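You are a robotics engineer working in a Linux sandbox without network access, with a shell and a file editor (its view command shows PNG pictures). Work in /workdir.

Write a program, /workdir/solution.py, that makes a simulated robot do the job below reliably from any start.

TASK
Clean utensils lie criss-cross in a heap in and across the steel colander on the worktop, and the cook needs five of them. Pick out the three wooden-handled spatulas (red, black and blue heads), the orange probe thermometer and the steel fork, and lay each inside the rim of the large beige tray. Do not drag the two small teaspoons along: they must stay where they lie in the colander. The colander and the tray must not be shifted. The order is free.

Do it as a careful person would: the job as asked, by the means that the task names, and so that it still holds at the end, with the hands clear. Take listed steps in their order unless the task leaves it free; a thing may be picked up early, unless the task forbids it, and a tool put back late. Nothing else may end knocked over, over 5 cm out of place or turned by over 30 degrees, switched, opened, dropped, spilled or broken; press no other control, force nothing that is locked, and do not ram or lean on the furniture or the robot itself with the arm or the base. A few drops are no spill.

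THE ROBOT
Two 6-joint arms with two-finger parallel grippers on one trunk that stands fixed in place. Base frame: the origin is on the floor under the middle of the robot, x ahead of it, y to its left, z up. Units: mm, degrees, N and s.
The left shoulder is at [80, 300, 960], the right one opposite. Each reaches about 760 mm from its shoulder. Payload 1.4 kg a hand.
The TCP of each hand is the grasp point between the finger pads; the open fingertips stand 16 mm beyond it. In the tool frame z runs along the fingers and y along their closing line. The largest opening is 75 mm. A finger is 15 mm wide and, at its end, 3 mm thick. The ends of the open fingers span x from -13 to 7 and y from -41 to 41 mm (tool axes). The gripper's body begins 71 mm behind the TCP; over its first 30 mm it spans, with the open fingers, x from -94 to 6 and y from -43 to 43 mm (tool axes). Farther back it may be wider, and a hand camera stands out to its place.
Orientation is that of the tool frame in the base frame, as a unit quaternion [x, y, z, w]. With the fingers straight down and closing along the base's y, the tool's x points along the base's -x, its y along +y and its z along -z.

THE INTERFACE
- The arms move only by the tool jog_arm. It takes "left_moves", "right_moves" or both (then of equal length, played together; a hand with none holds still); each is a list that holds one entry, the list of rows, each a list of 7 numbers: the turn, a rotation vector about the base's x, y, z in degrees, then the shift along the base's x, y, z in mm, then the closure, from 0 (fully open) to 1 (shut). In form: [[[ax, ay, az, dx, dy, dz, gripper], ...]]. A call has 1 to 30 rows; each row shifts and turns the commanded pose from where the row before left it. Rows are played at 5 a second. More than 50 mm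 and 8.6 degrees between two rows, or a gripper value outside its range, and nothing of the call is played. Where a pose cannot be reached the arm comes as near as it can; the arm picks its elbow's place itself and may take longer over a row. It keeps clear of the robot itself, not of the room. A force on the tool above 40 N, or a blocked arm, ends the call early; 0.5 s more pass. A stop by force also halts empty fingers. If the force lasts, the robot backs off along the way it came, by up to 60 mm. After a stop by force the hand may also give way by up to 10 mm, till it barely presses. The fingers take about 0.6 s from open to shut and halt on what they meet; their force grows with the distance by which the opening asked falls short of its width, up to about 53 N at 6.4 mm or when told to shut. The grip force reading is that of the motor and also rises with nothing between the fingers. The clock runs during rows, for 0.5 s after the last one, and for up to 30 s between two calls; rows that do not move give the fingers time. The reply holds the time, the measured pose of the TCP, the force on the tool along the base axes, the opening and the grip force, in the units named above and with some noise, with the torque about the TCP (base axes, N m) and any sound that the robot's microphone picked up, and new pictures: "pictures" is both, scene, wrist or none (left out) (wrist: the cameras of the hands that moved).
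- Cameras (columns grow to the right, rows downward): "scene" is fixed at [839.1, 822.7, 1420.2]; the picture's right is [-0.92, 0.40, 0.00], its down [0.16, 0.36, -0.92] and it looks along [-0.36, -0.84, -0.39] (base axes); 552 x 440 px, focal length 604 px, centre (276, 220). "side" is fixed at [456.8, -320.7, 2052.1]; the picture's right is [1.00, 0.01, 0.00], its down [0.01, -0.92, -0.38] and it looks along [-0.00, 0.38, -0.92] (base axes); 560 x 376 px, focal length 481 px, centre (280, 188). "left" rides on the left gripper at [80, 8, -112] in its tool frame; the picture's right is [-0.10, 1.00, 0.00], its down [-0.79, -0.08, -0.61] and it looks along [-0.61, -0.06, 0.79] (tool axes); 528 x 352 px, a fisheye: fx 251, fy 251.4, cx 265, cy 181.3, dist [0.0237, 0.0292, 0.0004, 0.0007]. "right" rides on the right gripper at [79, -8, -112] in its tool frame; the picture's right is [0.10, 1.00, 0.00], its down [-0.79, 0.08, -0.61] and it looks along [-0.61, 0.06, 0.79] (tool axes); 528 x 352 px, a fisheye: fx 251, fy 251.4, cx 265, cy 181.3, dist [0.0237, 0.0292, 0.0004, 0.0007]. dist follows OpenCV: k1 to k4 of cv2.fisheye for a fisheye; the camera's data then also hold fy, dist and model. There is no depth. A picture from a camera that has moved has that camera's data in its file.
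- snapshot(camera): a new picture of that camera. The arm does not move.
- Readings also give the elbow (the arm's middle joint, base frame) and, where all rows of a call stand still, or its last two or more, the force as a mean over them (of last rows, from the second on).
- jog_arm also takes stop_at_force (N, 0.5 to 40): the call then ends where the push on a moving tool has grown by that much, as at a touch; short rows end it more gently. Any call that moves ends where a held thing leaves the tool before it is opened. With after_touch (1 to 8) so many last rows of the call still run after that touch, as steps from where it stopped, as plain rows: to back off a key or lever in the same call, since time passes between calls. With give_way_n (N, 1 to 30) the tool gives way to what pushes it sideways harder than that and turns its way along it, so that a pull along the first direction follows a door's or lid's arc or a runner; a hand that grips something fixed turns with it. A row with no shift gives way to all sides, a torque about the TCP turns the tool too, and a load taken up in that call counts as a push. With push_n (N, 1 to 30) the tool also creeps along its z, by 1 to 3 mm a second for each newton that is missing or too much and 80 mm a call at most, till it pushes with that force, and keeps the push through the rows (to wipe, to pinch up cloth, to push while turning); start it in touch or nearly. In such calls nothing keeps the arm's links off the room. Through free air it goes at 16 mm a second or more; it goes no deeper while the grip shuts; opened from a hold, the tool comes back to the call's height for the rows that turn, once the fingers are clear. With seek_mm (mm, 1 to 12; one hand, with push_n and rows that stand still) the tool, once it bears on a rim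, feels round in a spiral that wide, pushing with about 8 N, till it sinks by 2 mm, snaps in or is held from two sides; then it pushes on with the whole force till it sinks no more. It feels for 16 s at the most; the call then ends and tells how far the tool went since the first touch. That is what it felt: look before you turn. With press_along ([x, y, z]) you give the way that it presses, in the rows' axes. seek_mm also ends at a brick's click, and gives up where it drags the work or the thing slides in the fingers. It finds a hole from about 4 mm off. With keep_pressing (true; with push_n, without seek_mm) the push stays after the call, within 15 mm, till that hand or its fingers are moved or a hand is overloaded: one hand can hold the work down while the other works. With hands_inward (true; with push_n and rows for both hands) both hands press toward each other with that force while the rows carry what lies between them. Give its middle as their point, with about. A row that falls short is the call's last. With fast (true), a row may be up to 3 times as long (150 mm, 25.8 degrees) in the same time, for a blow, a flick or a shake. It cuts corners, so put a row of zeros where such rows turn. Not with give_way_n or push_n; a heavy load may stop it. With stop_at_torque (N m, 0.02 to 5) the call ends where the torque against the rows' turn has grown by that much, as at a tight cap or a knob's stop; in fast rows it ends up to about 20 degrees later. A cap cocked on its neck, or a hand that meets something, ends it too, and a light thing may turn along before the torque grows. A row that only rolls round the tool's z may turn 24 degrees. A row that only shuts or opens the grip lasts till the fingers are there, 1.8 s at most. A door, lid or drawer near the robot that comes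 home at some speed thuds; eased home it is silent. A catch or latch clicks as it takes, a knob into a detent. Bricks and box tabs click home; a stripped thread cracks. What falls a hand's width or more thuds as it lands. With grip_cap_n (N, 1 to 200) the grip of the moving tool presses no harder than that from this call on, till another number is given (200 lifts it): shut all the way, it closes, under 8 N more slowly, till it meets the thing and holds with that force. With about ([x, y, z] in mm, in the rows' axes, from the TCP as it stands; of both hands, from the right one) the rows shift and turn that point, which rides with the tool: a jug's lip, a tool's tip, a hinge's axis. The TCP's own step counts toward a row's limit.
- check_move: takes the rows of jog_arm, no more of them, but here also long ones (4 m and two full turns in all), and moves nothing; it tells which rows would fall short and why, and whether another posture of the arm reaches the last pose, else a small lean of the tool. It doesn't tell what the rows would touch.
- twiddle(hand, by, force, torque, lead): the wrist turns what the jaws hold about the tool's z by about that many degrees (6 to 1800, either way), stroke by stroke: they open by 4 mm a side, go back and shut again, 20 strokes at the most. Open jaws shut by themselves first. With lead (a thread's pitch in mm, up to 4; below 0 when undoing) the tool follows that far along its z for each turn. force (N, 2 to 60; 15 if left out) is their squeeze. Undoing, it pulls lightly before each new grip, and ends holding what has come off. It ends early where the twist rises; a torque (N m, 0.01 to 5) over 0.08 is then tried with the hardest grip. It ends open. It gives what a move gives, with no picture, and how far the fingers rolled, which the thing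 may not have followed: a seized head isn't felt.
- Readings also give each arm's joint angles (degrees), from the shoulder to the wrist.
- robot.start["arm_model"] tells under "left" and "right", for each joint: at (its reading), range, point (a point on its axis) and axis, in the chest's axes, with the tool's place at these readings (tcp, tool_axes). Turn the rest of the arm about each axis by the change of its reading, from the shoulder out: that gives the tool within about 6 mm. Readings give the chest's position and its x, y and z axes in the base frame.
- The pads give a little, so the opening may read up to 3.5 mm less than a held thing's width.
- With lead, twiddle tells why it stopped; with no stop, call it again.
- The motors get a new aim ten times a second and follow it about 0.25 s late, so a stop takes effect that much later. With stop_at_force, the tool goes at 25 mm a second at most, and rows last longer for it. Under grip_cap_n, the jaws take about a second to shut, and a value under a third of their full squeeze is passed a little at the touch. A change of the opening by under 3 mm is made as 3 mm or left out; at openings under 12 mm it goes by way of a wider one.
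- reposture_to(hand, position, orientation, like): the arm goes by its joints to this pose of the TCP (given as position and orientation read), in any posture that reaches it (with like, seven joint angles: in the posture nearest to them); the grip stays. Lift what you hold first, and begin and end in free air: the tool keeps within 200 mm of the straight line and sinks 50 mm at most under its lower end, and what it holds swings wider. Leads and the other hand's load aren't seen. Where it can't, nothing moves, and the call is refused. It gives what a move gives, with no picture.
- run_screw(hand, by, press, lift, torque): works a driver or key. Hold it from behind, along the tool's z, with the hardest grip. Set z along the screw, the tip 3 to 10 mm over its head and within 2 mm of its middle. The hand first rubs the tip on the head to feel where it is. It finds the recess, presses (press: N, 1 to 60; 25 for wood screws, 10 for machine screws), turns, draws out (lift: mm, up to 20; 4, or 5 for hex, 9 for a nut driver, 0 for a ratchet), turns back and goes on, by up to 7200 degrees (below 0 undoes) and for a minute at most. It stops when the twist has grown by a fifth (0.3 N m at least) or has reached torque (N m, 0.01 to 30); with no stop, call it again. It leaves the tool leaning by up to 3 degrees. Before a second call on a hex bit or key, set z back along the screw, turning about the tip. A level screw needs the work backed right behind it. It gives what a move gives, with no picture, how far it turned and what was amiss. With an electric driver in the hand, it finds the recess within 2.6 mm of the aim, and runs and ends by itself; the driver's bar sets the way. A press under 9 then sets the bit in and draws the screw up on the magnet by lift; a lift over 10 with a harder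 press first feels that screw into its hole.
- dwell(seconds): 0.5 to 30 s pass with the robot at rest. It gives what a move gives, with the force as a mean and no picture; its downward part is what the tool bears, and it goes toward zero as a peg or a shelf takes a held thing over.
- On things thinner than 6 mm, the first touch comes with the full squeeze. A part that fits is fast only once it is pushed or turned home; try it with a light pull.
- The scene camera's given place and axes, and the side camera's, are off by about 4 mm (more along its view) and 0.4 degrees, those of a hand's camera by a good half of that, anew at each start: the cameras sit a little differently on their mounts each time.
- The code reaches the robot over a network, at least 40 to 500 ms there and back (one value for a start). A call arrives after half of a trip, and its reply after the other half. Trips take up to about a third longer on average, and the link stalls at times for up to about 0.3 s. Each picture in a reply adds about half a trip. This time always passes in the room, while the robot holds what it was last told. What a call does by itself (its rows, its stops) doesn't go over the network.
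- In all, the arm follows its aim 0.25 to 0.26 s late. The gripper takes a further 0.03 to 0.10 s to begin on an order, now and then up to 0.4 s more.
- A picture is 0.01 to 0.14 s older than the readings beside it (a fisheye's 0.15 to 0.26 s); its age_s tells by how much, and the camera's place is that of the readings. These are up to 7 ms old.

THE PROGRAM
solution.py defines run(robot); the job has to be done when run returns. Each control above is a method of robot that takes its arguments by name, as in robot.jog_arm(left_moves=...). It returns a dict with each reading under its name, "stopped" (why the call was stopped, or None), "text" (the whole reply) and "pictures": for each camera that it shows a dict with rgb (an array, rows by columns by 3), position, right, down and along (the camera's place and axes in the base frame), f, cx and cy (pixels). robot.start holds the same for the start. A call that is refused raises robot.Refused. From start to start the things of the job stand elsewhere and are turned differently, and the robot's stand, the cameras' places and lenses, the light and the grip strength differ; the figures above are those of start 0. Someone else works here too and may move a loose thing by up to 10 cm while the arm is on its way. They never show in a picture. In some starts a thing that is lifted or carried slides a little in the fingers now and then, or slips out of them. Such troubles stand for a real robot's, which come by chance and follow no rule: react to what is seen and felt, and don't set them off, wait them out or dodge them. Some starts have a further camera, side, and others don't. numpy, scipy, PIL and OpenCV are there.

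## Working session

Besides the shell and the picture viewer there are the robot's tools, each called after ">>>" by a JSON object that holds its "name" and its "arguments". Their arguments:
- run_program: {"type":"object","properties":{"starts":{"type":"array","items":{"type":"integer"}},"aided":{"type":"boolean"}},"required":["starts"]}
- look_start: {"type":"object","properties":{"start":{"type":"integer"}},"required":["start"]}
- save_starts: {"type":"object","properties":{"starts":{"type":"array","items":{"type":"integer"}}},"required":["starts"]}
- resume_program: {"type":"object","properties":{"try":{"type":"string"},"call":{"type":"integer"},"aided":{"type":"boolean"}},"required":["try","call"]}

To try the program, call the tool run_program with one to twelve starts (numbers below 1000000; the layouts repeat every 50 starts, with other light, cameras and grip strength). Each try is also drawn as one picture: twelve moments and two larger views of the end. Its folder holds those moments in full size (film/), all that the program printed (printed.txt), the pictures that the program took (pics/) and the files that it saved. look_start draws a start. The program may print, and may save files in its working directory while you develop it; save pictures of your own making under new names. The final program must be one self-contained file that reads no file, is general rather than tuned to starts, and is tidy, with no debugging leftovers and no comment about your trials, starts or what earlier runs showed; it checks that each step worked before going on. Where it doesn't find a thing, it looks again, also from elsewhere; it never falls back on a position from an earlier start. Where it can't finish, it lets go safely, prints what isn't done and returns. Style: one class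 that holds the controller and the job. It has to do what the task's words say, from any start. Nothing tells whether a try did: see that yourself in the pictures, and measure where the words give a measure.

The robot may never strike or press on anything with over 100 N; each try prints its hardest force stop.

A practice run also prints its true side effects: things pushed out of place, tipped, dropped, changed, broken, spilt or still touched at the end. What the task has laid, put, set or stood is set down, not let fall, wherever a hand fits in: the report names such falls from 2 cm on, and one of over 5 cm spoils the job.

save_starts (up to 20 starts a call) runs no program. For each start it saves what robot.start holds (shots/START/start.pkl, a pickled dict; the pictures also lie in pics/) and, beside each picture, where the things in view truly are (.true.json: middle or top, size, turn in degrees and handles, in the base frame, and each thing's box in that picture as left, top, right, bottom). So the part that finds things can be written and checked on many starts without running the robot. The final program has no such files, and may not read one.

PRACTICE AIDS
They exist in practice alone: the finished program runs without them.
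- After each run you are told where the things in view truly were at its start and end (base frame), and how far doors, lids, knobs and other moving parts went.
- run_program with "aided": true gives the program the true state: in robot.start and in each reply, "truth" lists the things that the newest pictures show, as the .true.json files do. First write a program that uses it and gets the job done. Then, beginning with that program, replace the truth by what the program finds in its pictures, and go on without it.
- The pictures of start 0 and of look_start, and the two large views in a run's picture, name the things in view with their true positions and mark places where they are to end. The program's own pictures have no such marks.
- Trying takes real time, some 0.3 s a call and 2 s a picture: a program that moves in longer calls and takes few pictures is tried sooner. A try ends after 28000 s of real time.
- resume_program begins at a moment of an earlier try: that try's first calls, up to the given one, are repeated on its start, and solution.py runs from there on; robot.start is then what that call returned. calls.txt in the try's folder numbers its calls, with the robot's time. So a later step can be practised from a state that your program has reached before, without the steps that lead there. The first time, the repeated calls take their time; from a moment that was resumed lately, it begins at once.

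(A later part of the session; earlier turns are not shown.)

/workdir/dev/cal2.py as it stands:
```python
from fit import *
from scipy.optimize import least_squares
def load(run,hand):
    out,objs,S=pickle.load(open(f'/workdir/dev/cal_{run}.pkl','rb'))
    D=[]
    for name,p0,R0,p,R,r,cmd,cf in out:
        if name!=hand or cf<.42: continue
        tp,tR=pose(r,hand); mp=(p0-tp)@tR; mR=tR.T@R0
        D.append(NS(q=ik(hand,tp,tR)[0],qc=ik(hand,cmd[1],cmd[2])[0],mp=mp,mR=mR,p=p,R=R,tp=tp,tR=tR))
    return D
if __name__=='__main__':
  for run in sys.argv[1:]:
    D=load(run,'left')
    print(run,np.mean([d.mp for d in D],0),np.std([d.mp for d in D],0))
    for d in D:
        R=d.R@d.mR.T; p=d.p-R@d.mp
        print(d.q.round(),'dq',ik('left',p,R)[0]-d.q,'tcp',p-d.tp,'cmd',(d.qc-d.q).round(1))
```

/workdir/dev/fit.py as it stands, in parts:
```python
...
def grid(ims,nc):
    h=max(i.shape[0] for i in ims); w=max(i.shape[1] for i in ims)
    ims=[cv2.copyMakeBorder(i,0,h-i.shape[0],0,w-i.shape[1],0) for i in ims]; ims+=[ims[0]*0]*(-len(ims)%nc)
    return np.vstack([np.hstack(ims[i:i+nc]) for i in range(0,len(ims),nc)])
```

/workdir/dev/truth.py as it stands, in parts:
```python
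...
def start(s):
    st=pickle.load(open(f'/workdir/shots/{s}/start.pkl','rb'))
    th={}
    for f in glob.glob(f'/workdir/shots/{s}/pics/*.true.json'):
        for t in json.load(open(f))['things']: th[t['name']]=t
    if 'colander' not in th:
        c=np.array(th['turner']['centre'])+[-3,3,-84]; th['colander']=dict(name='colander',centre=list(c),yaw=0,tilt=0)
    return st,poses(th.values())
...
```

```bash
cd /workdir; cat dev/fit.py; cat dev/truth.py; cat solution.py | tail -80
```

```text
import sys; sys.path.insert(0,'/workdir/dev')
from base import *
import truth
from types import SimpleNamespace as NS
np.set_printoptions(precision=2,suppress=True,linewidth=170)
CHROMA={'red':(1.0,0.03,.22),'blue':(-.55,-.58,.22),'wood':(.25,.41,.13),'orange':(.76,.42,.18)}
SH=dict(hx1=62,hw=9,hz=5,hc=3,he=3.7, gx0=60,gw=30,gz0=-4.5,gz1=2,gc=13.6,ge=2.8,
        tx1=-2,tw=16.3,tz0=-8.3,tz1=8.9,tc=9,te=2.1, ro=119.4,ri=113,rz=64.5,rt=6,yc=30,yt=2,yw=3)
def parts(name,S):
    if name in('red','blue','black'):
        return [('wood',-145,S['hx1'],S['hw'],-S['hz'],S['hz'],S['hc'],S['he']),(name,S['gx0'],145,S['gw'],S['gz0'],S['gz1'],S['gc'],S['ge'])]
    if name=='thermometer': return [('orange',-110,S['tx1'],S['tw'],S['tz0'],S['tz1'],S['tc'],S['te'])]
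    if name=='colander': return [('rim',-S['ro'],S['ro'],S['ro'],S['rz']-S['rt'],S['rz'],S['ro'],S['rt']/2),('hole',-S['ri'],S['ri'],S['ri'],S['rz']-S['rt'],S['rz']-S['rt']+.01,S['ri'],0)]
    if name=='tray': return [('tray',-175,175,137.5,14-S['yt'],14,S['yc'],S['yt']/2)]
    return []
CNT={'wood':(30,3,0),'orange':(16,4,1),'rim':(0,0,20),'hole':(0,0,20),'tray':(22,17,3)}
def outline(part):
    kind,x0,x1,hw,z0,z1,c,e=part
    nx,ny,nc=CNT.get(kind,(9,6,2))
    P=[];N=[]
    cs=[(x1-c,hw-c),(x0+c,hw-c),(x0+c,c-hw),(x1-c,c-hw)]
    for k in range(4):
        a=(k+(np.arange(nc)+.5)/max(nc,1))*np.pi/2; n=np.stack([np.cos(a),np.sin(a)],-1)
        P.append(cs[k]+c*n);N.append(n)
        m=nx if k%2==0 else ny
        t=((np.arange(m)+.5)/max(m,1))[:,None]; n=np.array([np.cos((k+1)*np.pi/2),np.sin((k+1)*np.pi/2)])
        P.append(np.array(cs[k])*(1-t)+np.array(cs[(k+1)%4])*t+c*n);N.append(np.tile(n,(m,1)))
    z=lambda a:np.c_[np.vstack(a),np.zeros(sum(map(len,a)))]
    return z(P),z(N)
def silhouette(part,eye):
    kind,x0,x1,hw,z0,z1,c,e=part
    P,N=outline(part); P=P+[0,0,(z0+z1)/2]
    v=eye-P; nv=(N*v).sum(1); sg=np.where(v[:,2]>=0,1,-1)
    m=unit(N*np.abs(v[:,2:])+np.outer(-nv*sg,[0,0,1]))
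    P=P+e*(m-N)+np.outer(np.sign(m[:,2])*((z1-z0)/2-e),[0,0,1])
    return P,m
def inside(part,Q,grow=0):
    kind,x0,x1,hw,z0,z1,c,e=part
    d=np.abs(Q[...,:2]-[(x0+x1)/2,0])-[(x1-x0)/2-c,hw-c]
    return np.linalg.norm(np.maximum(d,0),axis=-1)+np.minimum(d.max(-1),0)-c<grow
GM=np.zeros((352,528),np.uint8)
cv2.fillPoly(GM,[np.array([[203,150],[193,152],[165,200],[112,250],[115,275],[155,335],[175,352],[375,352],[395,310],[433,262],[400,205],[365,180],[333,140],[322,143],[331,258],[265,262],[265,285],[213,285],[212,160]])],1)
def mkview(cam,name):
    v=NS(cam=cam,name=name); im=cam['rgb'].astype(np.float32); v.img=cv2.GaussianBlur(im,(0,0),.6)
    l=np.log(v.img+8); ch=np.stack([l[...,0]-l[...,1],l[...,1]-l[...,2]],-1)
    br=v.img.min(-1); sel=(br>np.percentile(br,70))&(v.img.max(-1)<250)&(np.abs(ch).max(-1)<.3)
    v.white=np.median(ch[sel],0); ch=ch-v.white*0.8; v.ch=ch
    v.like={k:np.exp(-.5*(np.square(ch-c[:2]).sum(-1)/c[2]**2)**2/4).astype(np.float32) for k,c in CHROMA.items()}
    v.like['black']=(np.exp(-.5*np.square(ch).sum(-1)/.15**2)/(1+np.exp((v.img.max(-1)-115)/15))).astype(np.float32)
    v.p0=np.array(cam['position']); u,s,w=np.linalg.svd(np.stack([cam['right'],cam['down'],cam['along']],-1)); v.R0=u@w
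    v.p=v.p0.copy(); v.R=v.R0.copy()
    v.ok=np.ones(im.shape[:2],np.float32)
    if name in SIDE:
        v.ok[(GM if name=='left' else np.roll(GM,-3,1))>0]=0; v.ok=cv2.erode(v.ok,np.ones((7,7)))
    return v
def samp(im,uv):
    sh=uv.shape[:-1]; uv=uv.reshape(-1,uv.shape[-2],2).astype(np.float32)-0.5
    return cv2.remap(im,uv[...,0],uv[...,1],cv2.INTER_LINEAR,borderValue=0).reshape(sh+im.shape[2:])
def pr(v,P): return project(v.cam,P,v.p,v.R)
def hidden(v,W,objs,S,own):
    h=np.zeros(len(W),bool)
    for n,(p,R) in objs.items():
        for k,part in enumerate(parts(n,S)):
            if part[0] in('hole','tray') or (n,k)==own: continue
            e=(v.p-p)@R; Q=(W-p)@R; z=(part[4]+part[5])/2
            t=(z-e[2])/(Q[:,2]-e[2]+1e-9); X=e+t[:,None]*(Q-e); dist=np.linalg.norm(Q-e,axis=1)
            if part[0]=='rim':
                if n!=own[0]: h|=(t>0)&(t<1)&(np.hypot(*X[:,:2].T)>108)&((np.hypot(*Q[:,:2].T)<118)|(np.hypot(*X[:,:2].T)<120))|((t>0)&(t<1)&(np.hypot(*X[:,:2].T)<120)&(np.hypot(*Q[:,:2].T)>125))
                if own[0]=='tray':
                    for zz,rr in((30,112),(0,100),(-30,75),(-55,55)):
                        t=(zz-e[2])/(Q[:,2]-e[2]); X=e+t[:,None]*(Q-e); h|=(t>0)&(t<1)&(np.hypot(*X[:,:2].T)<rr+5)
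            elif n==own[0]: h|=inside(part,Q,1.5)
            else: h|=(t>0)&(t<1)&inside(part,X,4)
    return h
def measure(v,objs,S,L,names=None):
    out=[]
    for n,(p,R) in objs.items():
        if names and n not in names: continue
        for k,part in enumerate(parts(n,S)):
            P,m=silhouette(part,(v.p-p)@R); W=p+P@R.T
            uv=pr(v,W); nn=unit(pr(v,W+m@R.T*.2)-uv)
            ok=(samp(v.ok,uv[None])[0]>.99)&~hidden(v,W,objs,S,(n,k))&((W-v.p)@v.R[:,2]>20)
            if not ok.any(): continue
            idx=np.nonzero(ok)[0]; uv=uv[ok];nn=nn[ok]; s=np.arange(-L-2,L+2.01,.5); tt=nn[:,::-1]*[1,-1]
            g=uv[:,None]+s[None,:,None]*nn[:,None]
            prof=sum(samp(v.img,g+tt[:,None]*a) for a in(-1.2,0,1.2))/3
            gr=np.linalg.norm(prof[:,2:]-prof[:,:-2],axis=-1)[:,2:-2]
            c=gr[:,1:-1]; pk=(c>=gr[:,:-2])&(c>gr[:,2:])
            off=s[4:-4]+.25*(gr[:,2:]-gr[:,:-2])/np.maximum(2*c-gr[:,2:]-gr[:,:-2],1e-3)*pk
            r=pk*c**2/(c**2+15**2)*(samp(v.ok,g)[:,4:-4]>.99)
            if part[0] in v.like:
                lk=samp(v.like[part[0]],g); r=r*(np.clip(lk[:,:-8]-lk[:,8:]*(part[0]!='black'),0,1))
            out.append(NS(n=n,k=k,idx=idx,uv=uv,nn=nn,off=off,r=r,W=W[ok],kind=part[0]))
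    return out
def coarse(v,objs,S,rng):
    W=[];K=[]
    for n in('red','blue','black','thermometer'):
        if n not in objs: continue
        p,R=objs[n]
        for part in parts(n,S):
            if part[0]=='black': continue
            x=np.linspace(part[1]+5,part[2]-5,14); y=np.tile([-.6,.6],7)*part[3]
            W.append(p+np.c_[x,y,0*x]@R.T);K.append(part[0])
    mu=np.zeros(6); sd=np.array([6,6,6,.07,.07,.07]); s0=sd.copy()
    for b in(8,6,4,3,2,1.5,1):
        maps={k:cv2.GaussianBlur(v.like[k]*v.ok,(0,0),b) for k in set(K)}
        D=mu+sd*rng.standard_normal((500,6)); Rs=Rot.from_rotvec(D[:,3:]).as_matrix()@v.R0
        sc=-.15*np.square(D/s0).sum(1)
        for w,k in zip(W,K): sc=sc+samp(maps[k],project(v.cam,w[None],(v.p0+D[:,:3])[:,None],Rs)).sum(1)
        el=D[np.argsort(-sc)[:30]]; mu=el.mean(0); sd=el.std(0)*1.2+s0*.03
    v.p=v.p0+mu[:3]; v.R=Rot.from_rotvec(mu[3:]).as_matrix()@v.R0
def bundle(views,objs,S,sig,osd,skeys=(),prior=None):
    names=list(objs); nv=len(views); n=6*nv+6*len(names)+len(skeys); prior=prior or dict(objs)
    for sg in sig:
        H=np.zeros((n,n)); g=np.zeros(n); stat={}
        for i,v in enumerate(views):
            sd=np.array([10,10,10,.08,.08,.08]) if v.name in SIDE else np.array([5,5,5,.007,.007,.007])
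            e=np.r_[v.p-v.p0,Rot.from_matrix(v.R@v.R0.T).as_rotvec()]; a=np.arange(6*i,6*i+6)
            H[a,a]+=1/sd**2; g[a]-=e/sd**2; v.conf=0;v.cnt=1e-6
            for m in measure(v,objs,S,int(2.5*sg+1)):
                w=m.r*np.exp(-.5*(m.off/sg)**2); ws=w.sum(1); t=(w*m.off).sum(1)/(ws+1e-9); cf=ws/(ws+.3)
                G=np.stack([((pr(v,m.W+d*.1)-m.uv)*m.nn).sum(1)*10 for d in np.eye(3)],-1)
                p,R=objs[m.n]; j=6*nv+6*names.index(m.n)
                J=[-G,-np.cross(m.W-v.p,G),G,np.cross(m.W-p,G)]; eye=(v.p-p)@R
                for k in skeys:
                    S2=dict(S);S2[k]+=.05; a0=parts(m.n,S)[m.k]; a1=parts(m.n,S2)[m.k]
                    J.append(np.zeros((len(G),1)) if a0==a1 else (((silhouette(a1,eye)[0][m.idx]@R.T+p-m.W)*G).sum(1)*20)[:,None])
                J=np.hstack(J); ix=np.r_[a,j:j+6,n-len(skeys):n].astype(int); wt=cf/max(sg,1)**2
                H[np.ix_(ix,ix)]+=J.T@(J*wt[:,None]); g[ix]+=J.T@(wt*t)
                s=stat.setdefault(m.kind,np.zeros(4)); s+=[len(t),cf.sum(),(cf*t).sum(),(cf*t*t).sum()]; v.conf+=cf.sum();v.cnt+=len(cf)
        for k,nm in enumerate(names):
            a=np.arange(6)+6*nv+6*k; sd=osd(nm); e=np.r_[objs[nm][0]-prior[nm][0],Rot.from_matrix(objs[nm][1]@prior[nm][1].T).as_rotvec()]
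            H[a,a]+=1/sd**2; g[a]-=e/sd**2
        a=np.arange(n-len(skeys),n); H[a,a]+=1.0
        d=np.linalg.solve(H,g)
        for i,v in enumerate(views): v.p=v.p+d[6*i:6*i+3]; v.R=Rot.from_rotvec(d[6*i+3:6*i+6]).as_matrix()@v.R
        for k,nm in enumerate(names):
            e=d[6*nv+6*k:][:6]; objs[nm]=(objs[nm][0]+e[:3],Rot.from_rotvec(e[3:]).as_matrix()@objs[nm][1])
        for k,key in enumerate(skeys): S[key]+=d[n-len(skeys)+k]
    return {k:(int(s[0]),round(s[1]/s[0],2),round(s[2]/s[1],2),round(np.sqrt(s[3]/s[1]),2)) for k,s in stat.items()},np.linalg.inv(H)
def draw(v,objs,S,z=2):
    im=cv2.resize((255*(v.cam['rgb'][...,::-1]/255)**.75).astype(np.uint8),None,fx=z,fy=z,interpolation=cv2.INTER_CUBIC)
    for m in measure(v,objs,S,2):
        for u,c in zip(m.uv,m.r.max(1)): cv2.circle(im,tuple(np.round((u*z-.5)*8).astype(int)),10,(0,255,0) if c>.3 else (255,0,255),-1,cv2.LINE_AA,3)
    return im
def grid(ims,nc):
    h=max(i.shape[0] for i in ims); w=max(i.shape[1] for i in ims)
    ims=[cv2.copyMakeBorder(i,0,h-i.shape[0],0,w-i.shape[1],0) for i in ims]; ims+=[ims[0]*0]*(-len(ims)%nc)
    return np.vstack([np.hstack(ims[i:i+nc]) for i in range(0,len(ims),nc)])
import json,glob,pickle
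import numpy as np
from scipy.spatial.transform import Rotation as Rot
NAMES={'silicone spatula':'red','turner':'black','dough scraper':'blue','probe thermometer':'thermometer','fork':'fork','colander':'colander','serving tray':'tray'}
def start(s):
    st=pickle.load(open(f'/workdir/shots/{s}/start.pkl','rb'))
    th={}
    for f in glob.glob(f'/workdir/shots/{s}/pics/*.true.json'):
        for t in json.load(open(f))['things']: th[t['name']]=t
    if 'colander' not in th:
        c=np.array(th['turner']['centre'])+[-3,3,-84]; th['colander']=dict(name='colander',centre=list(c),yaw=0,tilt=0)
    return st,poses(th.values())
def poses(things):
    out={}
    for t in things:
        n=NAMES.get(t['name'])
        if not n: continue
        pitch={'red':t['tilt'],'black':0.9,'blue':2.9,'thermometer':0.5 if t['tilt']<10 else -t['tilt'],'fork':-t['tilt']}.get(n,0)
        if t['tilt']==0: pitch=0
        out[n]=(np.array(t['centre'],float),Rot.from_euler('ZY',[t['yaw'],pitch],degrees=True).as_matrix())
    return out

def joints(r, hand):
    return np.delete(np.array(r[hand + '_joint angles'], float), 2)

def pose(r, hand):
    return np.array(r[hand + '_position'], float), Rot.from_quat(r[hand + '_orientation']).as_matrix()

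def project(cam, P, pos=None, axes=None):
    pos = cam['position'] if pos is None else pos
    axes = np.stack([cam['right'], cam['down'], cam['along']], -1) if axes is None else axes
    c = (np.asarray(P, float) - pos) @ axes
    if cam.get('model') == 'fisheye':
        rr = np.maximum(np.hypot(c[..., 0], c[..., 1]), 1e-9)
        th = np.arctan2(rr, c[..., 2]); k = cam['dist']; t2 = th * th
        sc = th * (1 + t2 * (k[0] + t2 * (k[1] + t2 * (k[2] + t2 * k[3])))) / rr
    else:
        sc = 1 / np.maximum(c[..., 2], 1e-3)
    return np.stack([cam['f'] * sc * c[..., 0] + cam['cx'], cam.get('fy', cam['f']) * sc * c[..., 1] + cam['cy']], -1)

class Probe:
    def __init__(self, robot):
        self.robot = robot; self.last = robot.start; self.log = [('start', None, robot.start)]
        self.cmd = {h: pose(self.last, h) for h in SIDE}
        self.grip = {h: 0.0 for h in SIDE}
    def jog(self, hand, poses, tag='', pictures='none', **kw):
        rows = []
        p0, R0 = self.cmd[hand]
        for p, R in poses:
            rows.append([*np.degrees(Rot.from_matrix(R @ R0.T).as_rotvec()), *(p - p0), self.grip[hand]])
            p0, R0 = p, R
        for i in range(0, len(rows), 30):
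            a = {hand + '_moves': [[[float(v) for v in r] for r in rows[i:i + 30]]]}
            if i + 30 >= len(rows) and pictures != 'none': a['pictures'] = pictures
            self.last = self.robot.jog_arm(**a, **kw)
        self.cmd[hand] = (p0, R0)
        p, R = pose(self.last, hand)
        self.log.append((tag, (hand, p0, R0), self.last))
        print(tag, 't', self.last['time'], 'err', np.round(p - p0, 1), np.round(np.degrees(Rot.from_matrix(R @ R0.T).as_rotvec()), 1), 'F', self.last[hand + '_contact_force'], self.last['stopped'],
              'fk', np.round(fk(hand, joints(self.last, hand))[0] - p, 1))
    def line(self, hand, p, R=None, step=35, **kw):
        p0, R0 = self.cmd[hand]; R = R0 if R is None else R; p = np.array(p, float)
        rv = Rot.from_matrix(R @ R0.T).as_rotvec()
        n = int(max(np.linalg.norm(p - p0) / step, np.degrees(np.linalg.norm(rv)) / 7, 0)) + 1
        self.jog(hand, [(p0 + (p - p0) * t, Rot.from_rotvec(rv * t).as_matrix() @ R0) for t in np.linspace(0, 1, n + 1)[1:]], **kw)
    def to_q(self, hand, q, **kw):
        q0 = ik(hand, *self.cmd[hand])[0]; q = np.array(q, float)
        for n in range(1, 200):
            P, R, _ = fk(hand, np.linspace(q0, q, n + 1))
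            if np.linalg.norm(np.diff(P, axis=0), axis=1).max() < 40 and np.degrees(Rot.from_matrix(R[1:] @ R[:-1].transpose(0, 2, 1)).magnitude().max()) < 8: break
        self.jog(hand, list(zip(P[1:], R[1:])), **kw)
    def snap(self, cam, tag=''):
        r = self.robot.snapshot(camera=cam); self.log.append((tag, None, r)); return r
    def save(self):
        pickle.dump(self.log, open('log.pkl', 'wb'))

CP={'left':np.array([80,8,-112.]),'right':np.array([79,-8,-112.])}
CA={'left':np.stack([[-0.10,1,0],[-0.79,-0.08,-0.61],[-0.61,-0.06,0.79]],-1),'right':np.stack([[0.10,1,0],[-0.79,0.08,-0.61],[-0.61,0.06,0.79]],-1)}
def views(hand, T, n, rng, dmax, zmin):
    q=rng.uniform([-30,-30,15,-40,20,-112],[70,90,150,84,160,112],(400000,6))
    p,R,J=fk(hand,q); cp=p+R@CP[hand]; ca=R@CA[hand]
    c=np.einsum('nij,ni->nj',ca,T-cp); d=np.linalg.norm(c,axis=1)
    ax=np.degrees(np.arctan2(c[:,0],c[:,2])); ay=np.degrees(np.arctan2(c[:,1],c[:,2]))
    ok=(p[:,2]>zmin)&(cp[:,2]>zmin+10)&(J[:,3,2]>zmin+50)&(abs(ax)<25)&(ay<-8)&(ay>-25)&(d<dmax)&(ik(hand,p,R)[1]>4)&(cp[:,2]-T[2]>0.45*d)&(p[:,1]*SIDE[hand]>-120)&(p[:,0]>250)&(cp[:,0]>200)
    q=q[ok][:n]; out=[]; cur=np.array([0,-5,60,70,90,0.]); q=list(q)
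    while q:
        i=int(np.argmin([np.linalg.norm((a-cur)*[2,2,2,1,1,1]) for a in q])); cur=q.pop(i); out.append(cur)
    return out
def run(robot):
    b = Probe(robot); rng=np.random.default_rng(1)
    th={t['name']:t for t in robot.start['truth']}
    T=np.array(th['turner']['centre'])-[0,0,20]
    for hand,n,dm in (('left',22,380),('right',8,480)):
        p,R=b.cmd[hand]
        b.line(hand,[p[0]-20,p[1],1040])
        b.to_q(hand, [0, -15, 60, 70, 90, 0], tag='up')
        for q in views(hand,T,n,rng,dm,1185):
            b.to_q(hand,q,tag='go')
            b.jog(hand, [b.cmd[hand]], tag='still', pictures='wrist')
        b.to_q(hand, [-20, -15, 60, 70, 90, 0], tag='up')
    b.save()
```

View /workdir/start0/pics/000_side.png

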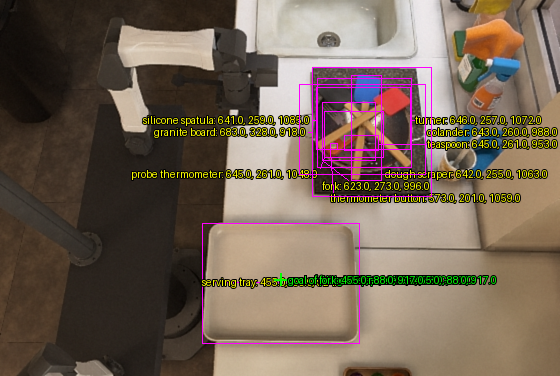

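View /workdir/start0/pics/000_scene.png

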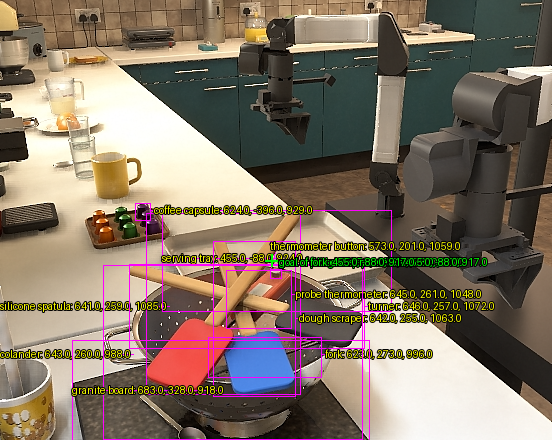

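```bash
cd /workdir; cat dev/cal4.py; cat dev/cal1.py; cat dev/ortho.py; ls runs/004_start0 runs/004_start0/pics | head -80; cat runs/004_start0/printed.txt | tail -12
```

```text
from cal2 import *
from scipy.optimize import minimize
def axes(hand,q):
    p,R,J=fk(hand,q); s=SIDE[hand]; az=-s*np.radians(q[0]); lat=np.array([-np.sin(az),np.cos(az),0]); d=unit(J[3]-J[2]); n=np.cross(lat,d)
    A=np.array([[0,0,-s],lat,lat,lat,-s*n,-s*R[:,2]]); O=np.array([[60,300*s,920],J[0],J[1],J[2],J[3],J[3]])
    C=[(J[0]+J[1])/2,(J[1]+J[2])/2,J[2]+d*30,J[3]-n*15,J[3]+R[:,2]*75]; M=[1.25,.85,.46,.35,.6]
    Mo=np.array([sum(np.cross(C[k]-O[j],[0,0,-9.81*M[k]]) for k in range(max(j-1,0),5))/1000 for j in range(6)])
    F=[np.eye(3),np.stack([np.cross(lat,[0,0,1]),lat,[0,0,1]],-1)]
    for a in(unit(J[1]-J[0]),unit(J[2]-J[1]),d): F.append(np.stack([a,lat,np.cross(a,lat)],-1))
    F.append(np.stack([R[:,2],n,np.cross(R[:,2],n)],-1)); F.append(R)
    return A,O,Mo,F,p
def design(hand,d,T):
    A,O,Mo,F,p=axes(hand,d.q); tau=(Mo*A).sum(1); G={}
    tw=lambda a,o:np.r_[np.cross(a,T-o),np.degrees(a)]*np.pi/180
    Jq=np.stack([tw(A[j],O[j]) for j in range(6)],-1); qr=np.radians(d.q-[0,0,90,45,90,0])
    G['off13']=Jq[:,:3]; G['off46']=Jq[:,3:]
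    G['sag123']=(Jq*tau)[:,1:3]; G['sag456']=(Jq*tau)[:,3:]; G['lash']=(Jq*np.tanh(tau/.03))[:,1:]; G['fric']=Jq*np.tanh((d.qc-d.q)/.1)
    G['bend']=np.stack([tw(Mo[j]-A[j]*tau[j],O[j]) for j in range(6)],-1)
    G['base']=np.stack([tw(e,O[0]) for e in np.eye(3)[:2]],-1)
    for j in range(7): G['len%d'%j]=np.vstack([F[j],np.zeros((3,3))])
    G['mrot']=np.stack([tw(F[6][:,k],d.p) for k in range(3)],-1); G['mpos']=np.vstack([F[6],np.zeros((3,3))])
    return G,Jq
sets=[]
for run in sys.argv[1:]:
    T=pickle.load(open(f'/workdir/dev/cal_{run}.pkl','rb'))[1]['black'][0]
    for hand in SIDE:
        D=load(run,hand)
        if len(D)<4: continue
        mp=np.mean([d.mp for d in D],0); mR=Rot.from_matrix([d.mR for d in D]).mean().as_matrix()
        Y=[];X=[];N=[]
        for d in D:
            p0=d.tp+d.tR@d.mp; R0=d.tR@d.mR; dR=d.R@R0.T
            Y.append(np.r_[d.p+dR@(T-p0)-T,np.degrees(Rot.from_matrix(dR).as_rotvec())]); G,Jq=design(hand,d,T); X.append(G); N.append(Jq)
        sets.append((run,hand,np.concatenate(Y),{k:np.vstack([x[k] for x in X]) for k in X[0]},N))
keys=list(sets[0][3])+['npos','nrot','njoint']
from scipy.linalg import block_diag
def cov(X,N,sd):
    return sum(sd[k]**2*X[k]@X[k].T for k in X)+block_diag(*[np.diag([sd['npos']**2]*3+[sd['nrot']**2]*3)+sd['njoint']**2*J@J.T for J in N])
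def nll(x):
    sd=dict(zip(keys,np.exp(x))); t=0
    for _,_,y,X,N in sets:
        K=cov(X,N,sd); t+=.5*y@np.linalg.solve(K,y)+.5*np.linalg.slogdet(K)[1]
    return t
r=minimize(nll,np.log(np.full(len(keys),.5)),method='L-BFGS-B',bounds=[(-6,3)]*len(keys)); sd=dict(zip(keys,np.exp(r.x)))
print(r.fun,{k:round(float(v),3) for k,v in sd.items()})
for run,hand,y,X,N in sets:
    K=cov(X,N,sd); Ki=np.linalg.inv(K); a=Ki@y
    loo=np.array([np.linalg.solve(Ki[i:i+6,i:i+6],a[i:i+6]) for i in range(0,len(y),6)])
    print(run,hand,len(loo),'loo rms',np.sqrt((loo**2).mean(0)))
    if len(loo)>15:
      for k in X:
        w=sd[k]**2*X[k].T@a
        if np.abs(w).max()>.5: print('    ',k,w)
from fit import *
S=dict(SH); rng=np.random.default_rng(0)
for run in sys.argv[1:]:
    L=pickle.load(open(f'/workdir/runs/{run}/log.pkl','rb'))
    objs=truth.poses(L[0][2]['truth']); objs.pop('fork'); prior=dict(objs); views=[]
    for t,c,r in L:
        if t=='still' and np.abs(truth.poses(r['truth']).get('red',prior['red'])[0]-prior['red'][0]).max()<2:
            v=mkview(r['pictures'][c[0]],c[0]); v.r=r; v.cmd=c; coarse(v,objs,S,rng); views.append(v)
    for cn in('scene','side'): views.append(mkview(L[0][2]['pictures'][cn],cn))
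    tight=lambda n:np.array([.3,.3,.3,.002,.002,.002])
    loose=lambda n:np.array([.2,.2,.2,.0005,.0005,.0005]) if n in('colander','tray') else np.array([.5,.5,.5,.05,.05,.05])
    bundle(views,objs,S,[4,3,2.5,2],tight,prior=prior)
    bundle(views,objs,S,[2,1.5,1.5,1.2,1,1,1,1],loose,list(S),prior=prior)
    print({k:round(float(x),1) for k,x in S.items()})
    for n,(p,R) in objs.items(): print(n,p-prior[n][0],Rot.from_matrix(R).as_euler('ZYX',degrees=True))
    out=[]
    for v in views:
        print(v.name,round(v.conf/v.cnt,2),v.p-v.p0,np.degrees(Rot.from_matrix(v.R@v.R0.T).as_rotvec())) if 0 else 0
        if v.name in SIDE: out.append((v.name,v.p0,v.R0,v.p,v.R,{k:x for k,x in v.r.items() if k!='pictures'},v.cmd,v.conf/v.cnt))
    pickle.dump((out,objs,S),open(f'/workdir/dev/cal_{run}.pkl','wb'))
    if run==sys.argv[1]: cv2.imwrite('/workdir/dev/v.png',grid([draw(v,objs,S)[:520,100:900] for v in views[3::7][:4]],2))
from fit import *
def getviews(run,S):
    L=pickle.load(open(f'/workdir/runs/{run}/log.pkl','rb')); out,objs,_=pickle.load(open(f'/workdir/dev/cal_{run}.pkl','rb')); V=[]
    for name,p0,R0,p,R,r,cmd,cf in out:
        rr=[x[2] for x in L if x[0]=='still' and x[2]['time']==r['time']][0]
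        v=mkview(rr['pictures'][name],name); v.p=p; v.R=R; V.append(v)
    return V,objs,L
def ortho(v,o,ex,ey,x0,x1,y0,y1,z=4,gr=10):
    xs=np.arange(x0,x1,1/z); ys=np.arange(y1,y0,-1/z)
    W=o+xs[None,:,None]*ex+ys[:,None,None]*ey
    uv=pr(v,W).astype(np.float32)-.5
    im=cv2.remap((255*(v.cam['rgb'][...,::-1]/255)**.75).astype(np.uint8),uv[...,0],uv[...,1],cv2.INTER_CUBIC)
    for x in range(int(np.ceil(x0/gr))*gr,x1,gr):
        for y in range(int(np.ceil(y0/gr))*gr,y1,gr):
            cv2.circle(im,(int((x-x0)*z),int((y1-y)*z)),1+(x%50==0 and y%50==0),(0,255,0) if x and y else (255,255,0),-1)
    return im
if __name__=='__main__':
    V,objs,L=getviews('005_start205',SH); V2,o2,L2=getviews('005_start12',SH)
    c=objs['colander'][0]; ims=[]
    for s in (1,23,49):
        st,P=truth.start(s); P.pop('fork'); v=mkview(st['pictures']['scene'],'scene')
        bundle([v],dict(P),dict(SH),[4,3,2,1.5,1,1],lambda n:np.array([.3,.3,.3,.002,.002,.002]))
        d=unit((P['colander'][0]-v.p)*[1,1,0]); im=ortho(v,P['colander'][0],np.cross(d,[0,0,1]),np.array([0,0,1.]),-160,160,-90,100,z=2.8,gr=1000)
        o=P['colander'][0]; ex=np.cross(d,[0,0,1])
        for z in np.linspace(-41,62,14):
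            r=55+59*np.sqrt(1-((62-z)/103)**2); a=np.linspace(0,2*np.pi,90); W=o+np.c_[r*np.cos(a),r*np.sin(a),z+0*a]
            t=((o-v.p)@d)/((W-v.p)@d); X=v.p+t[:,None]*(W-v.p)-o; k=np.argsort(np.abs(X@ex))[-8:]
            for x in X[k]: cv2.circle(im,(int((x@ex+160)*2.8),int((100-x[2])*2.8)),1,(0,255,0),-1)
        ims.append(im)
    st,P=truth.start(18); P.pop('fork'); v=mkview(st['pictures']['side'],'side'); bundle([v],dict(P),dict(SH),[4,3,2,1.5,1,1],lambda n:np.array([.3,.3,.3,.002,.002,.002]))
    ims.append(ortho(v,P['tray'][0]-[0,0,11],np.array([1.,0,0]),np.array([0,1.,0]),-200,200,-160,160,z=1.7))
    cv2.imwrite('v.png',grid(ims,2))
    P=truth.poses(L[0][2]['truth']); p,R=P['fork']; ims=[]
    for v in V[:22:3]: ims.append(ortho(v,p,R[:,0],R[:,1],-105,105,-25,25,z=4.4,gr=20))
    p,R=truth.poses(L2[0][2]['truth'])['fork']
    for v in V2[:8:2]: ims.append(ortho(v,p,R[:,0],R[:,1],-105,105,-25,25,z=4.4,gr=20))
    cv2.imwrite('v2.png',grid(ims,2))
runs/004_start0:
calls.txt
film
film.png
log.pkl
pics
printed.txt
solution.py

runs/004_start0/pics:
000_left.json
000_left.png
000_right.json
000_right.png
000_scene.json
000_scene.png
000_side.json
000_side.png
001_left.json
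001_left.png
001_scene.json
001_scene.png
003_left.json
003_left.png
003_scene.json
003_scene.png
005_left.json
005_left.png
005_scene.json
005_scene.png
007_left.json
007_left.png
007_scene.json
007_scene.png
009_left.json
009_left.png
009_scene.json
009_scene.png
011_left.json
011_left.png
011_scene.json
011_scene.png
013_left.json
013_left.png
013_scene.json
013_scene.png
016_left.json
016_left.png
016_scene.json
016_scene.png
018_left.json
018_left.png
018_scene.json
018_scene.png
020_left.json
020_left.png
020_scene.json
020_scene.png
022_right.json
022_right.png
022_scene.json
022_scene.png
024_right.json
024_right.png
025_scene.json
025_scene.png
027_right.json
027_right.png
028_scene.json
028_scene.png
030_right.json
030_right.png
031_scene.json
031_scene.png
033_right.json
033_right.png
034_scene.json
034_scene.png
036_right.json
036_right.png
still t 28.6 err [-0.9  0.5  2.5] [-0.8 -0.5  0.4] F [-0.7, 1.1, -0.3] None fk [-0.1 -0.2 -0.5]
view7 t 30.6 err [ 2.5 -0.6 -6.8] [-0.4  0.5  0.2] F [0.8, 0.0, -1.2] None fk [ 0.1  0.2 -0.3]
still t 31.6 err [ 2.5 -0.6 -6.7] [-0.4  0.5  0.2] F [2.6, -2.9, 0.8] None fk [-0.1  0.4  0.3]
back t 35.9 err [ 0.5 -0.8 -1.5] [ 0.4  0.4 -0.5] F [4.2, -3.3, 6.3] None fk [0.  0.3 0.1]
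show t 37.7 err [3.2 1.7 5.6] [-0.4 -0.8 -0.3] F [1.8, -0.3, 2.1] None fk [-0.1 -0.1  0.2]
r t 39.8 err [ 1.  -3.2 -0.4] [-0.3  0.4 -0.2] F [2.2, -2.2, 3.9] None fk [-0.1 -0.2  0.2]
r t 41.8 err [ 0.8 -3.7  0.7] [-0.5 -0.3 -0.3] F [-0.9, -0.9, 0.2] None fk [-0.   0.  -0.3]
show t 42.7 err [2.9 1.6 5.4] [-0.5 -0.8 -0.5] F [-1.6, 1.7, -1.0] None fk [-0.   0.2 -0.2]
show t 45.0 err [2.1 2.7 2.9] [-0.  -0.1  0.1] F [-5.6, 5.1, -3.7] None fk [-0.1 -0.1 -0.4]
show t 48.2 err [1.3 1.  1.8] [-0.2 -0.   0.5] F [-2.4, 1.1, 0.1] None fk [ 0.2  0.2 -0.2]
show t 50.3 err [1.  1.  1.9] [-0.1 -0.2  0.6] F [3.2, -3.1, 3.0] None fk [-0.1  0.1  0.4]
show t 52.5 err [-1.4  1.7  0.7] [0.3 0.3 0.5] F [-4.8, 4.2, -4.7] None fk [ 0.1  0.3 -0.1]
```

```bash
cd /workdir/dev; cat > t0.py <<'E'
from fit import *
log=pickle.load(open('/workdir/runs/005_start12/log.pkl','rb'))
ims=[]
for tag,c,r in log:
    if tag=='still':
        for k,p in r['pictures'].items(): ims.append(p['rgb'][...,::-1])
cv2.imwrite('v.png',grid(ims[:27:3],3))
rows=[]
for s in range(50):
    st,o=truth.start(s)
    print(s,o['colander'][0],o['tray'][0] if 'tray' in o else None,np.array(st['left_position']),np.array(st['right_position']),np.array(st['pictures']['scene']['position']))
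E
python t0.py
```

```text
0 [643. 260. 988.] [455. -88. 924.] [ 306.2  300.7 1033.3] [ 235.6 -460.4 1033.7] [ 839.1  822.7 1420.2]
1 [606. 160. 988.] [ 455. -188.  924.] [ 303.2  300.  1032.2] [ 237.7 -462.1 1034.4] [ 645.9 -957.8 1257.9]
2 [570.  91. 988.] [ 505. -188.  924.] [ 306.3  300.7 1033. ] [ 237.2 -462.5 1034.4] [1060.4 -695.3 1421.9]
3 [570. 180. 988.] [ 505. -138.  924.] [305.2 298.3 887.7] [ 292.8 -376.   884.2] [ 502.3  825.7 1414.7]
4 [658. 110. 988.] [ 505. -238.  924.] [ 307.2  301.9 1033.5] [ 236.8 -462.8 1034.8] [ 506.   819.9 1365.8]
5 [582. 210. 988.] [ 455. -138.  924.] [ 304.3  302.5 1033.4] [ 236.6 -462.6 1034.5] [ 366.5  817.5 1424.9]
6 [522. 260. 988.] [505. -88. 924.] [292.8 375.9 880.2] [ 306.4 -300.4  884.1] [ 707.1  900.3 1294.3]
7 [532. 210. 988.] [ 505. -138.  924.] [292.7 377.9 884.5] [ 291.3 -377.5  884.2] [ 306.4  859.1 1408.2]
8 [602. 110. 988.] [ 605. -238.  924.] [396.9 299.7 885.6] [ 307.1 -300.4  884.6] [ 359.1  757.6 1438.9]
9 [570. 241. 988.] [ 505. -138.  924.] [290.3 376.1 888.6] [ 294.3 -378.   884.5] [1201.  -919.1 1618.9]
10 [621. 210. 988.] [ 505. -138.  924.] [305.9 302.4 884.7] [ 292.5 -378.1  884.6] [ 647.6  857.7 1402.8]
11 [668. 210. 988.] [ 505. -138.  924.] [304.8 300.3 884.8] [ 293.5 -376.1  884.5] [ 619.5  876.  1402.8]
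12 [518. 160. 988.] [ 505. -188.  924.] [ 308.6  301.1 1032.7] [ 237.1 -463.3 1034.9] [ 618.5 1089.1 1548.4]
13 [570. 146. 988.] [ 505. -138.  924.] [302.3 299.9 887.4] [ 293.  -376.   883.8] [ 300.4 1089.2 1610.9]
14 [617. 160. 988.] [ 655. -188.  924.] [304.6 300.4 884.9] [ 309.  -299.1  884.8] [ 414.8  831.5 1432.3]
15 [611. 110. 988.] [ 605. -238.  924.] [396.6 300.8 885. ] [ 306.9 -298.7  884.4] [ 511.9  774.7 1452.8]
16 [567. 210. 988.] [ 605. -138.  924.] [307.  300.5 885.2] [ 306.1 -299.2  884.5] [  759.4 -1577.9  1480.8]
17 [570. 113. 988.] [ 505. -188.  924.] [ 305.9  299.6 1033.2] [ 238.2 -461.8 1034.4] [ 1053.  -1079.4  1600.9]
18 [570. 160. 988.] [ 455. -188.  924.] [ 305.9  300.  1033.1] [ 237.9 -460.9 1034. ] [ 854.3 -799.  1494.4]
19 [ 645. -140.  988.] [ 455. -488.  924.] [498.3 299.6 884.6] [ 306.6 -298.9 1034.6] [1011.6 -921.6 1473.9]
20 [636. 110. 988.] [ 605. -238.  924.] [397.6 300.3 885.1] [ 306.6 -297.9  884.3] [  893.3 -1559.3  1580.2]
21 [599. 110. 988.] [ 605. -238.  924.] [397.9 299.  885. ] [ 305.8 -299.   884.5] [ 1213.2 -1473.4  1494.7]
22 [412. 210. 988.] [ 455. -138.  924.] [ 242.4  467.8 1035.4] [ 236.5 -462.8 1034.5] [  756.6 -1218.8  1396.3]
23 [409. 210. 988.] [ 455. -138.  924.] [ 236.8  462.  1034.7] [ 237.1 -463.5 1034.7] [ 984.  -722.3 1283.8]
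24 [619. 160. 988.] [ 655. -188.  924.] [305.5 300.3 884.9] [ 306.8 -300.2  884.4] [ 472.5  822.3 1475.6]
25 [585. 160. 988.] [ 655. -188.  924.] [307.2 299.8 884.7] [ 305.6 -298.8  884.8] [ 537.7  848.9 1407.7]
26 [577. 160. 988.] [ 455. -188.  924.] [ 235.4  459.8 1035. ] [ 235.5 -459.5 1034.8] [ 1142.4 -1004.4  1669.9]
27 [601. 160. 988.] [ 655. -188.  924.] [305.4 302.4 884.3] [ 308.5 -300.4  884.4] [ 477.3  844.4 1426.6]
28 [595. 210. 988.] [ 605. -138.  924.] [305.2 299.9 884.8] [ 306.8 -302.5  884.5] [ 462.9  868.1 1450.1]
29 [570. 147. 988.] [ 505. -238.  924.] [ 305.2  301.4 1033.1] [ 238.5 -462.  1034.5] [ 500.9  766.4 1442.3]
30 [632. 210. 988.] [ 455. -138.  924.] [ 303.1  300.3 1033. ] [ 237.7 -463.4 1035.1] [ 883.3  732.4 1442. ]
31 [529. 160. 988.] [ 505. -188.  924.] [ 306.1  300.  1033.2] [ 236.6 -462.8 1034.5] [1011.3 -757.1 1344.1]
32 [641. 210. 988.] [ 505. -138.  924.] [306.5 301.1 885.1] [ 292.8 -377.9  884.6] [ 460.   868.  1415.9]
33 [605. 160. 988.] [ 655. -188.  924.] [306.8 300.4 885. ] [ 305.8 -300.   884.4] [ 970.2 1081.4 1599.8]
34 [618. 260. 988.] [505. -88. 924.] [302.  300.1 889.9] [ 306.5 -300.1  884.8] [ 361.5  920.  1350.9]
35 [611. 160. 988.] [ 655. -188.  924.] [306.9 300.2 885.5] [ 306.9 -301.3  884.4] [ 511.4 1169.  1560.2]
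36 [691. 210. 988.] [ 505. -138.  924.] [305.3 299.2 886.7] [ 293.9 -376.   884.5] [ 670.7  864.4 1436.3]
37 [570. 138. 988.] [ 505. -138.  924.] [306.  300.7 884.9] [ 292.9 -377.7  884.5] [ 383.8  795.6 1428.1]
38 [510. 160. 988.] [ 505. -188.  924.] [ 305.9  302.5 1032.8] [ 238.4 -459.9 1033.8] [ 710.9 1060.2 1583.1]
39 [650. 160. 988.] [ 455. -188.  924.] [ 305.5  301.6 1033.5] [ 239.3 -465.2 1034.7] [ 588.3  803.5 1360.2]
40 [528. 110. 986.] [ 605. -238.  924.] [304.6 300.3 885.5] [ 307.1 -299.8  884.6] [ 408.  -913.4 1328.9]
41 [528. 160. 988.] [ 505. -188.  924.] [ 306.1  297.8 1033.3] [ 247.5 -471.7 1033.5] [ 813.4  683.2 1453.1]
42 [617. 110. 988.] [ 505. -238.  924.] [ 305.2  300.8 1033. ] [ 237.7 -461.3 1034.4] [ 688.8  771.4 1403.3]
43 [616. 160. 988.] [ 655. -188.  924.] [305.1 300.8 884.2] [ 302.8 -301.8  884.2] [ 554.9  851.5 1411.8]
44 [645. 110. 988.] [ 505. -238.  924.] [ 305.1  301.7 1033.2] [ 236.6 -463.3 1034.9] [ 995.7 -769.9 1496.6]
45 [446. 210. 988.] [ 505. -138.  924.] [ 237.1  462.9 1034.5] [ 292.  -378.3  884.6] [  760.8 -1105.5  1622.3]
46 [637. 160. 988.] [ 505. -188.  924.] [ 303.6  300.3 1033.1] [ 237.  -462.4 1034.3] [ 600.2  801.5 1390.2]
47 [527. 110. 986.] [ 605. -238.  924.] [307.8 300.  884.4] [ 306.8 -298.7  884.3] [ 108.6 -762.1 1471.5]
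48 [472. 210. 988.] [ 505. -138.  924.] [291.4 377.3 883.9] [ 292.2 -377.8  884.5] [ 705.4  836.8 1388.3]
49 [472. 210. 988.] [ 505. -138.  924.] [292.7 378.3 884.2] [ 292.5 -375.8  883.7] [1066.1 -665.  1242.6]
```

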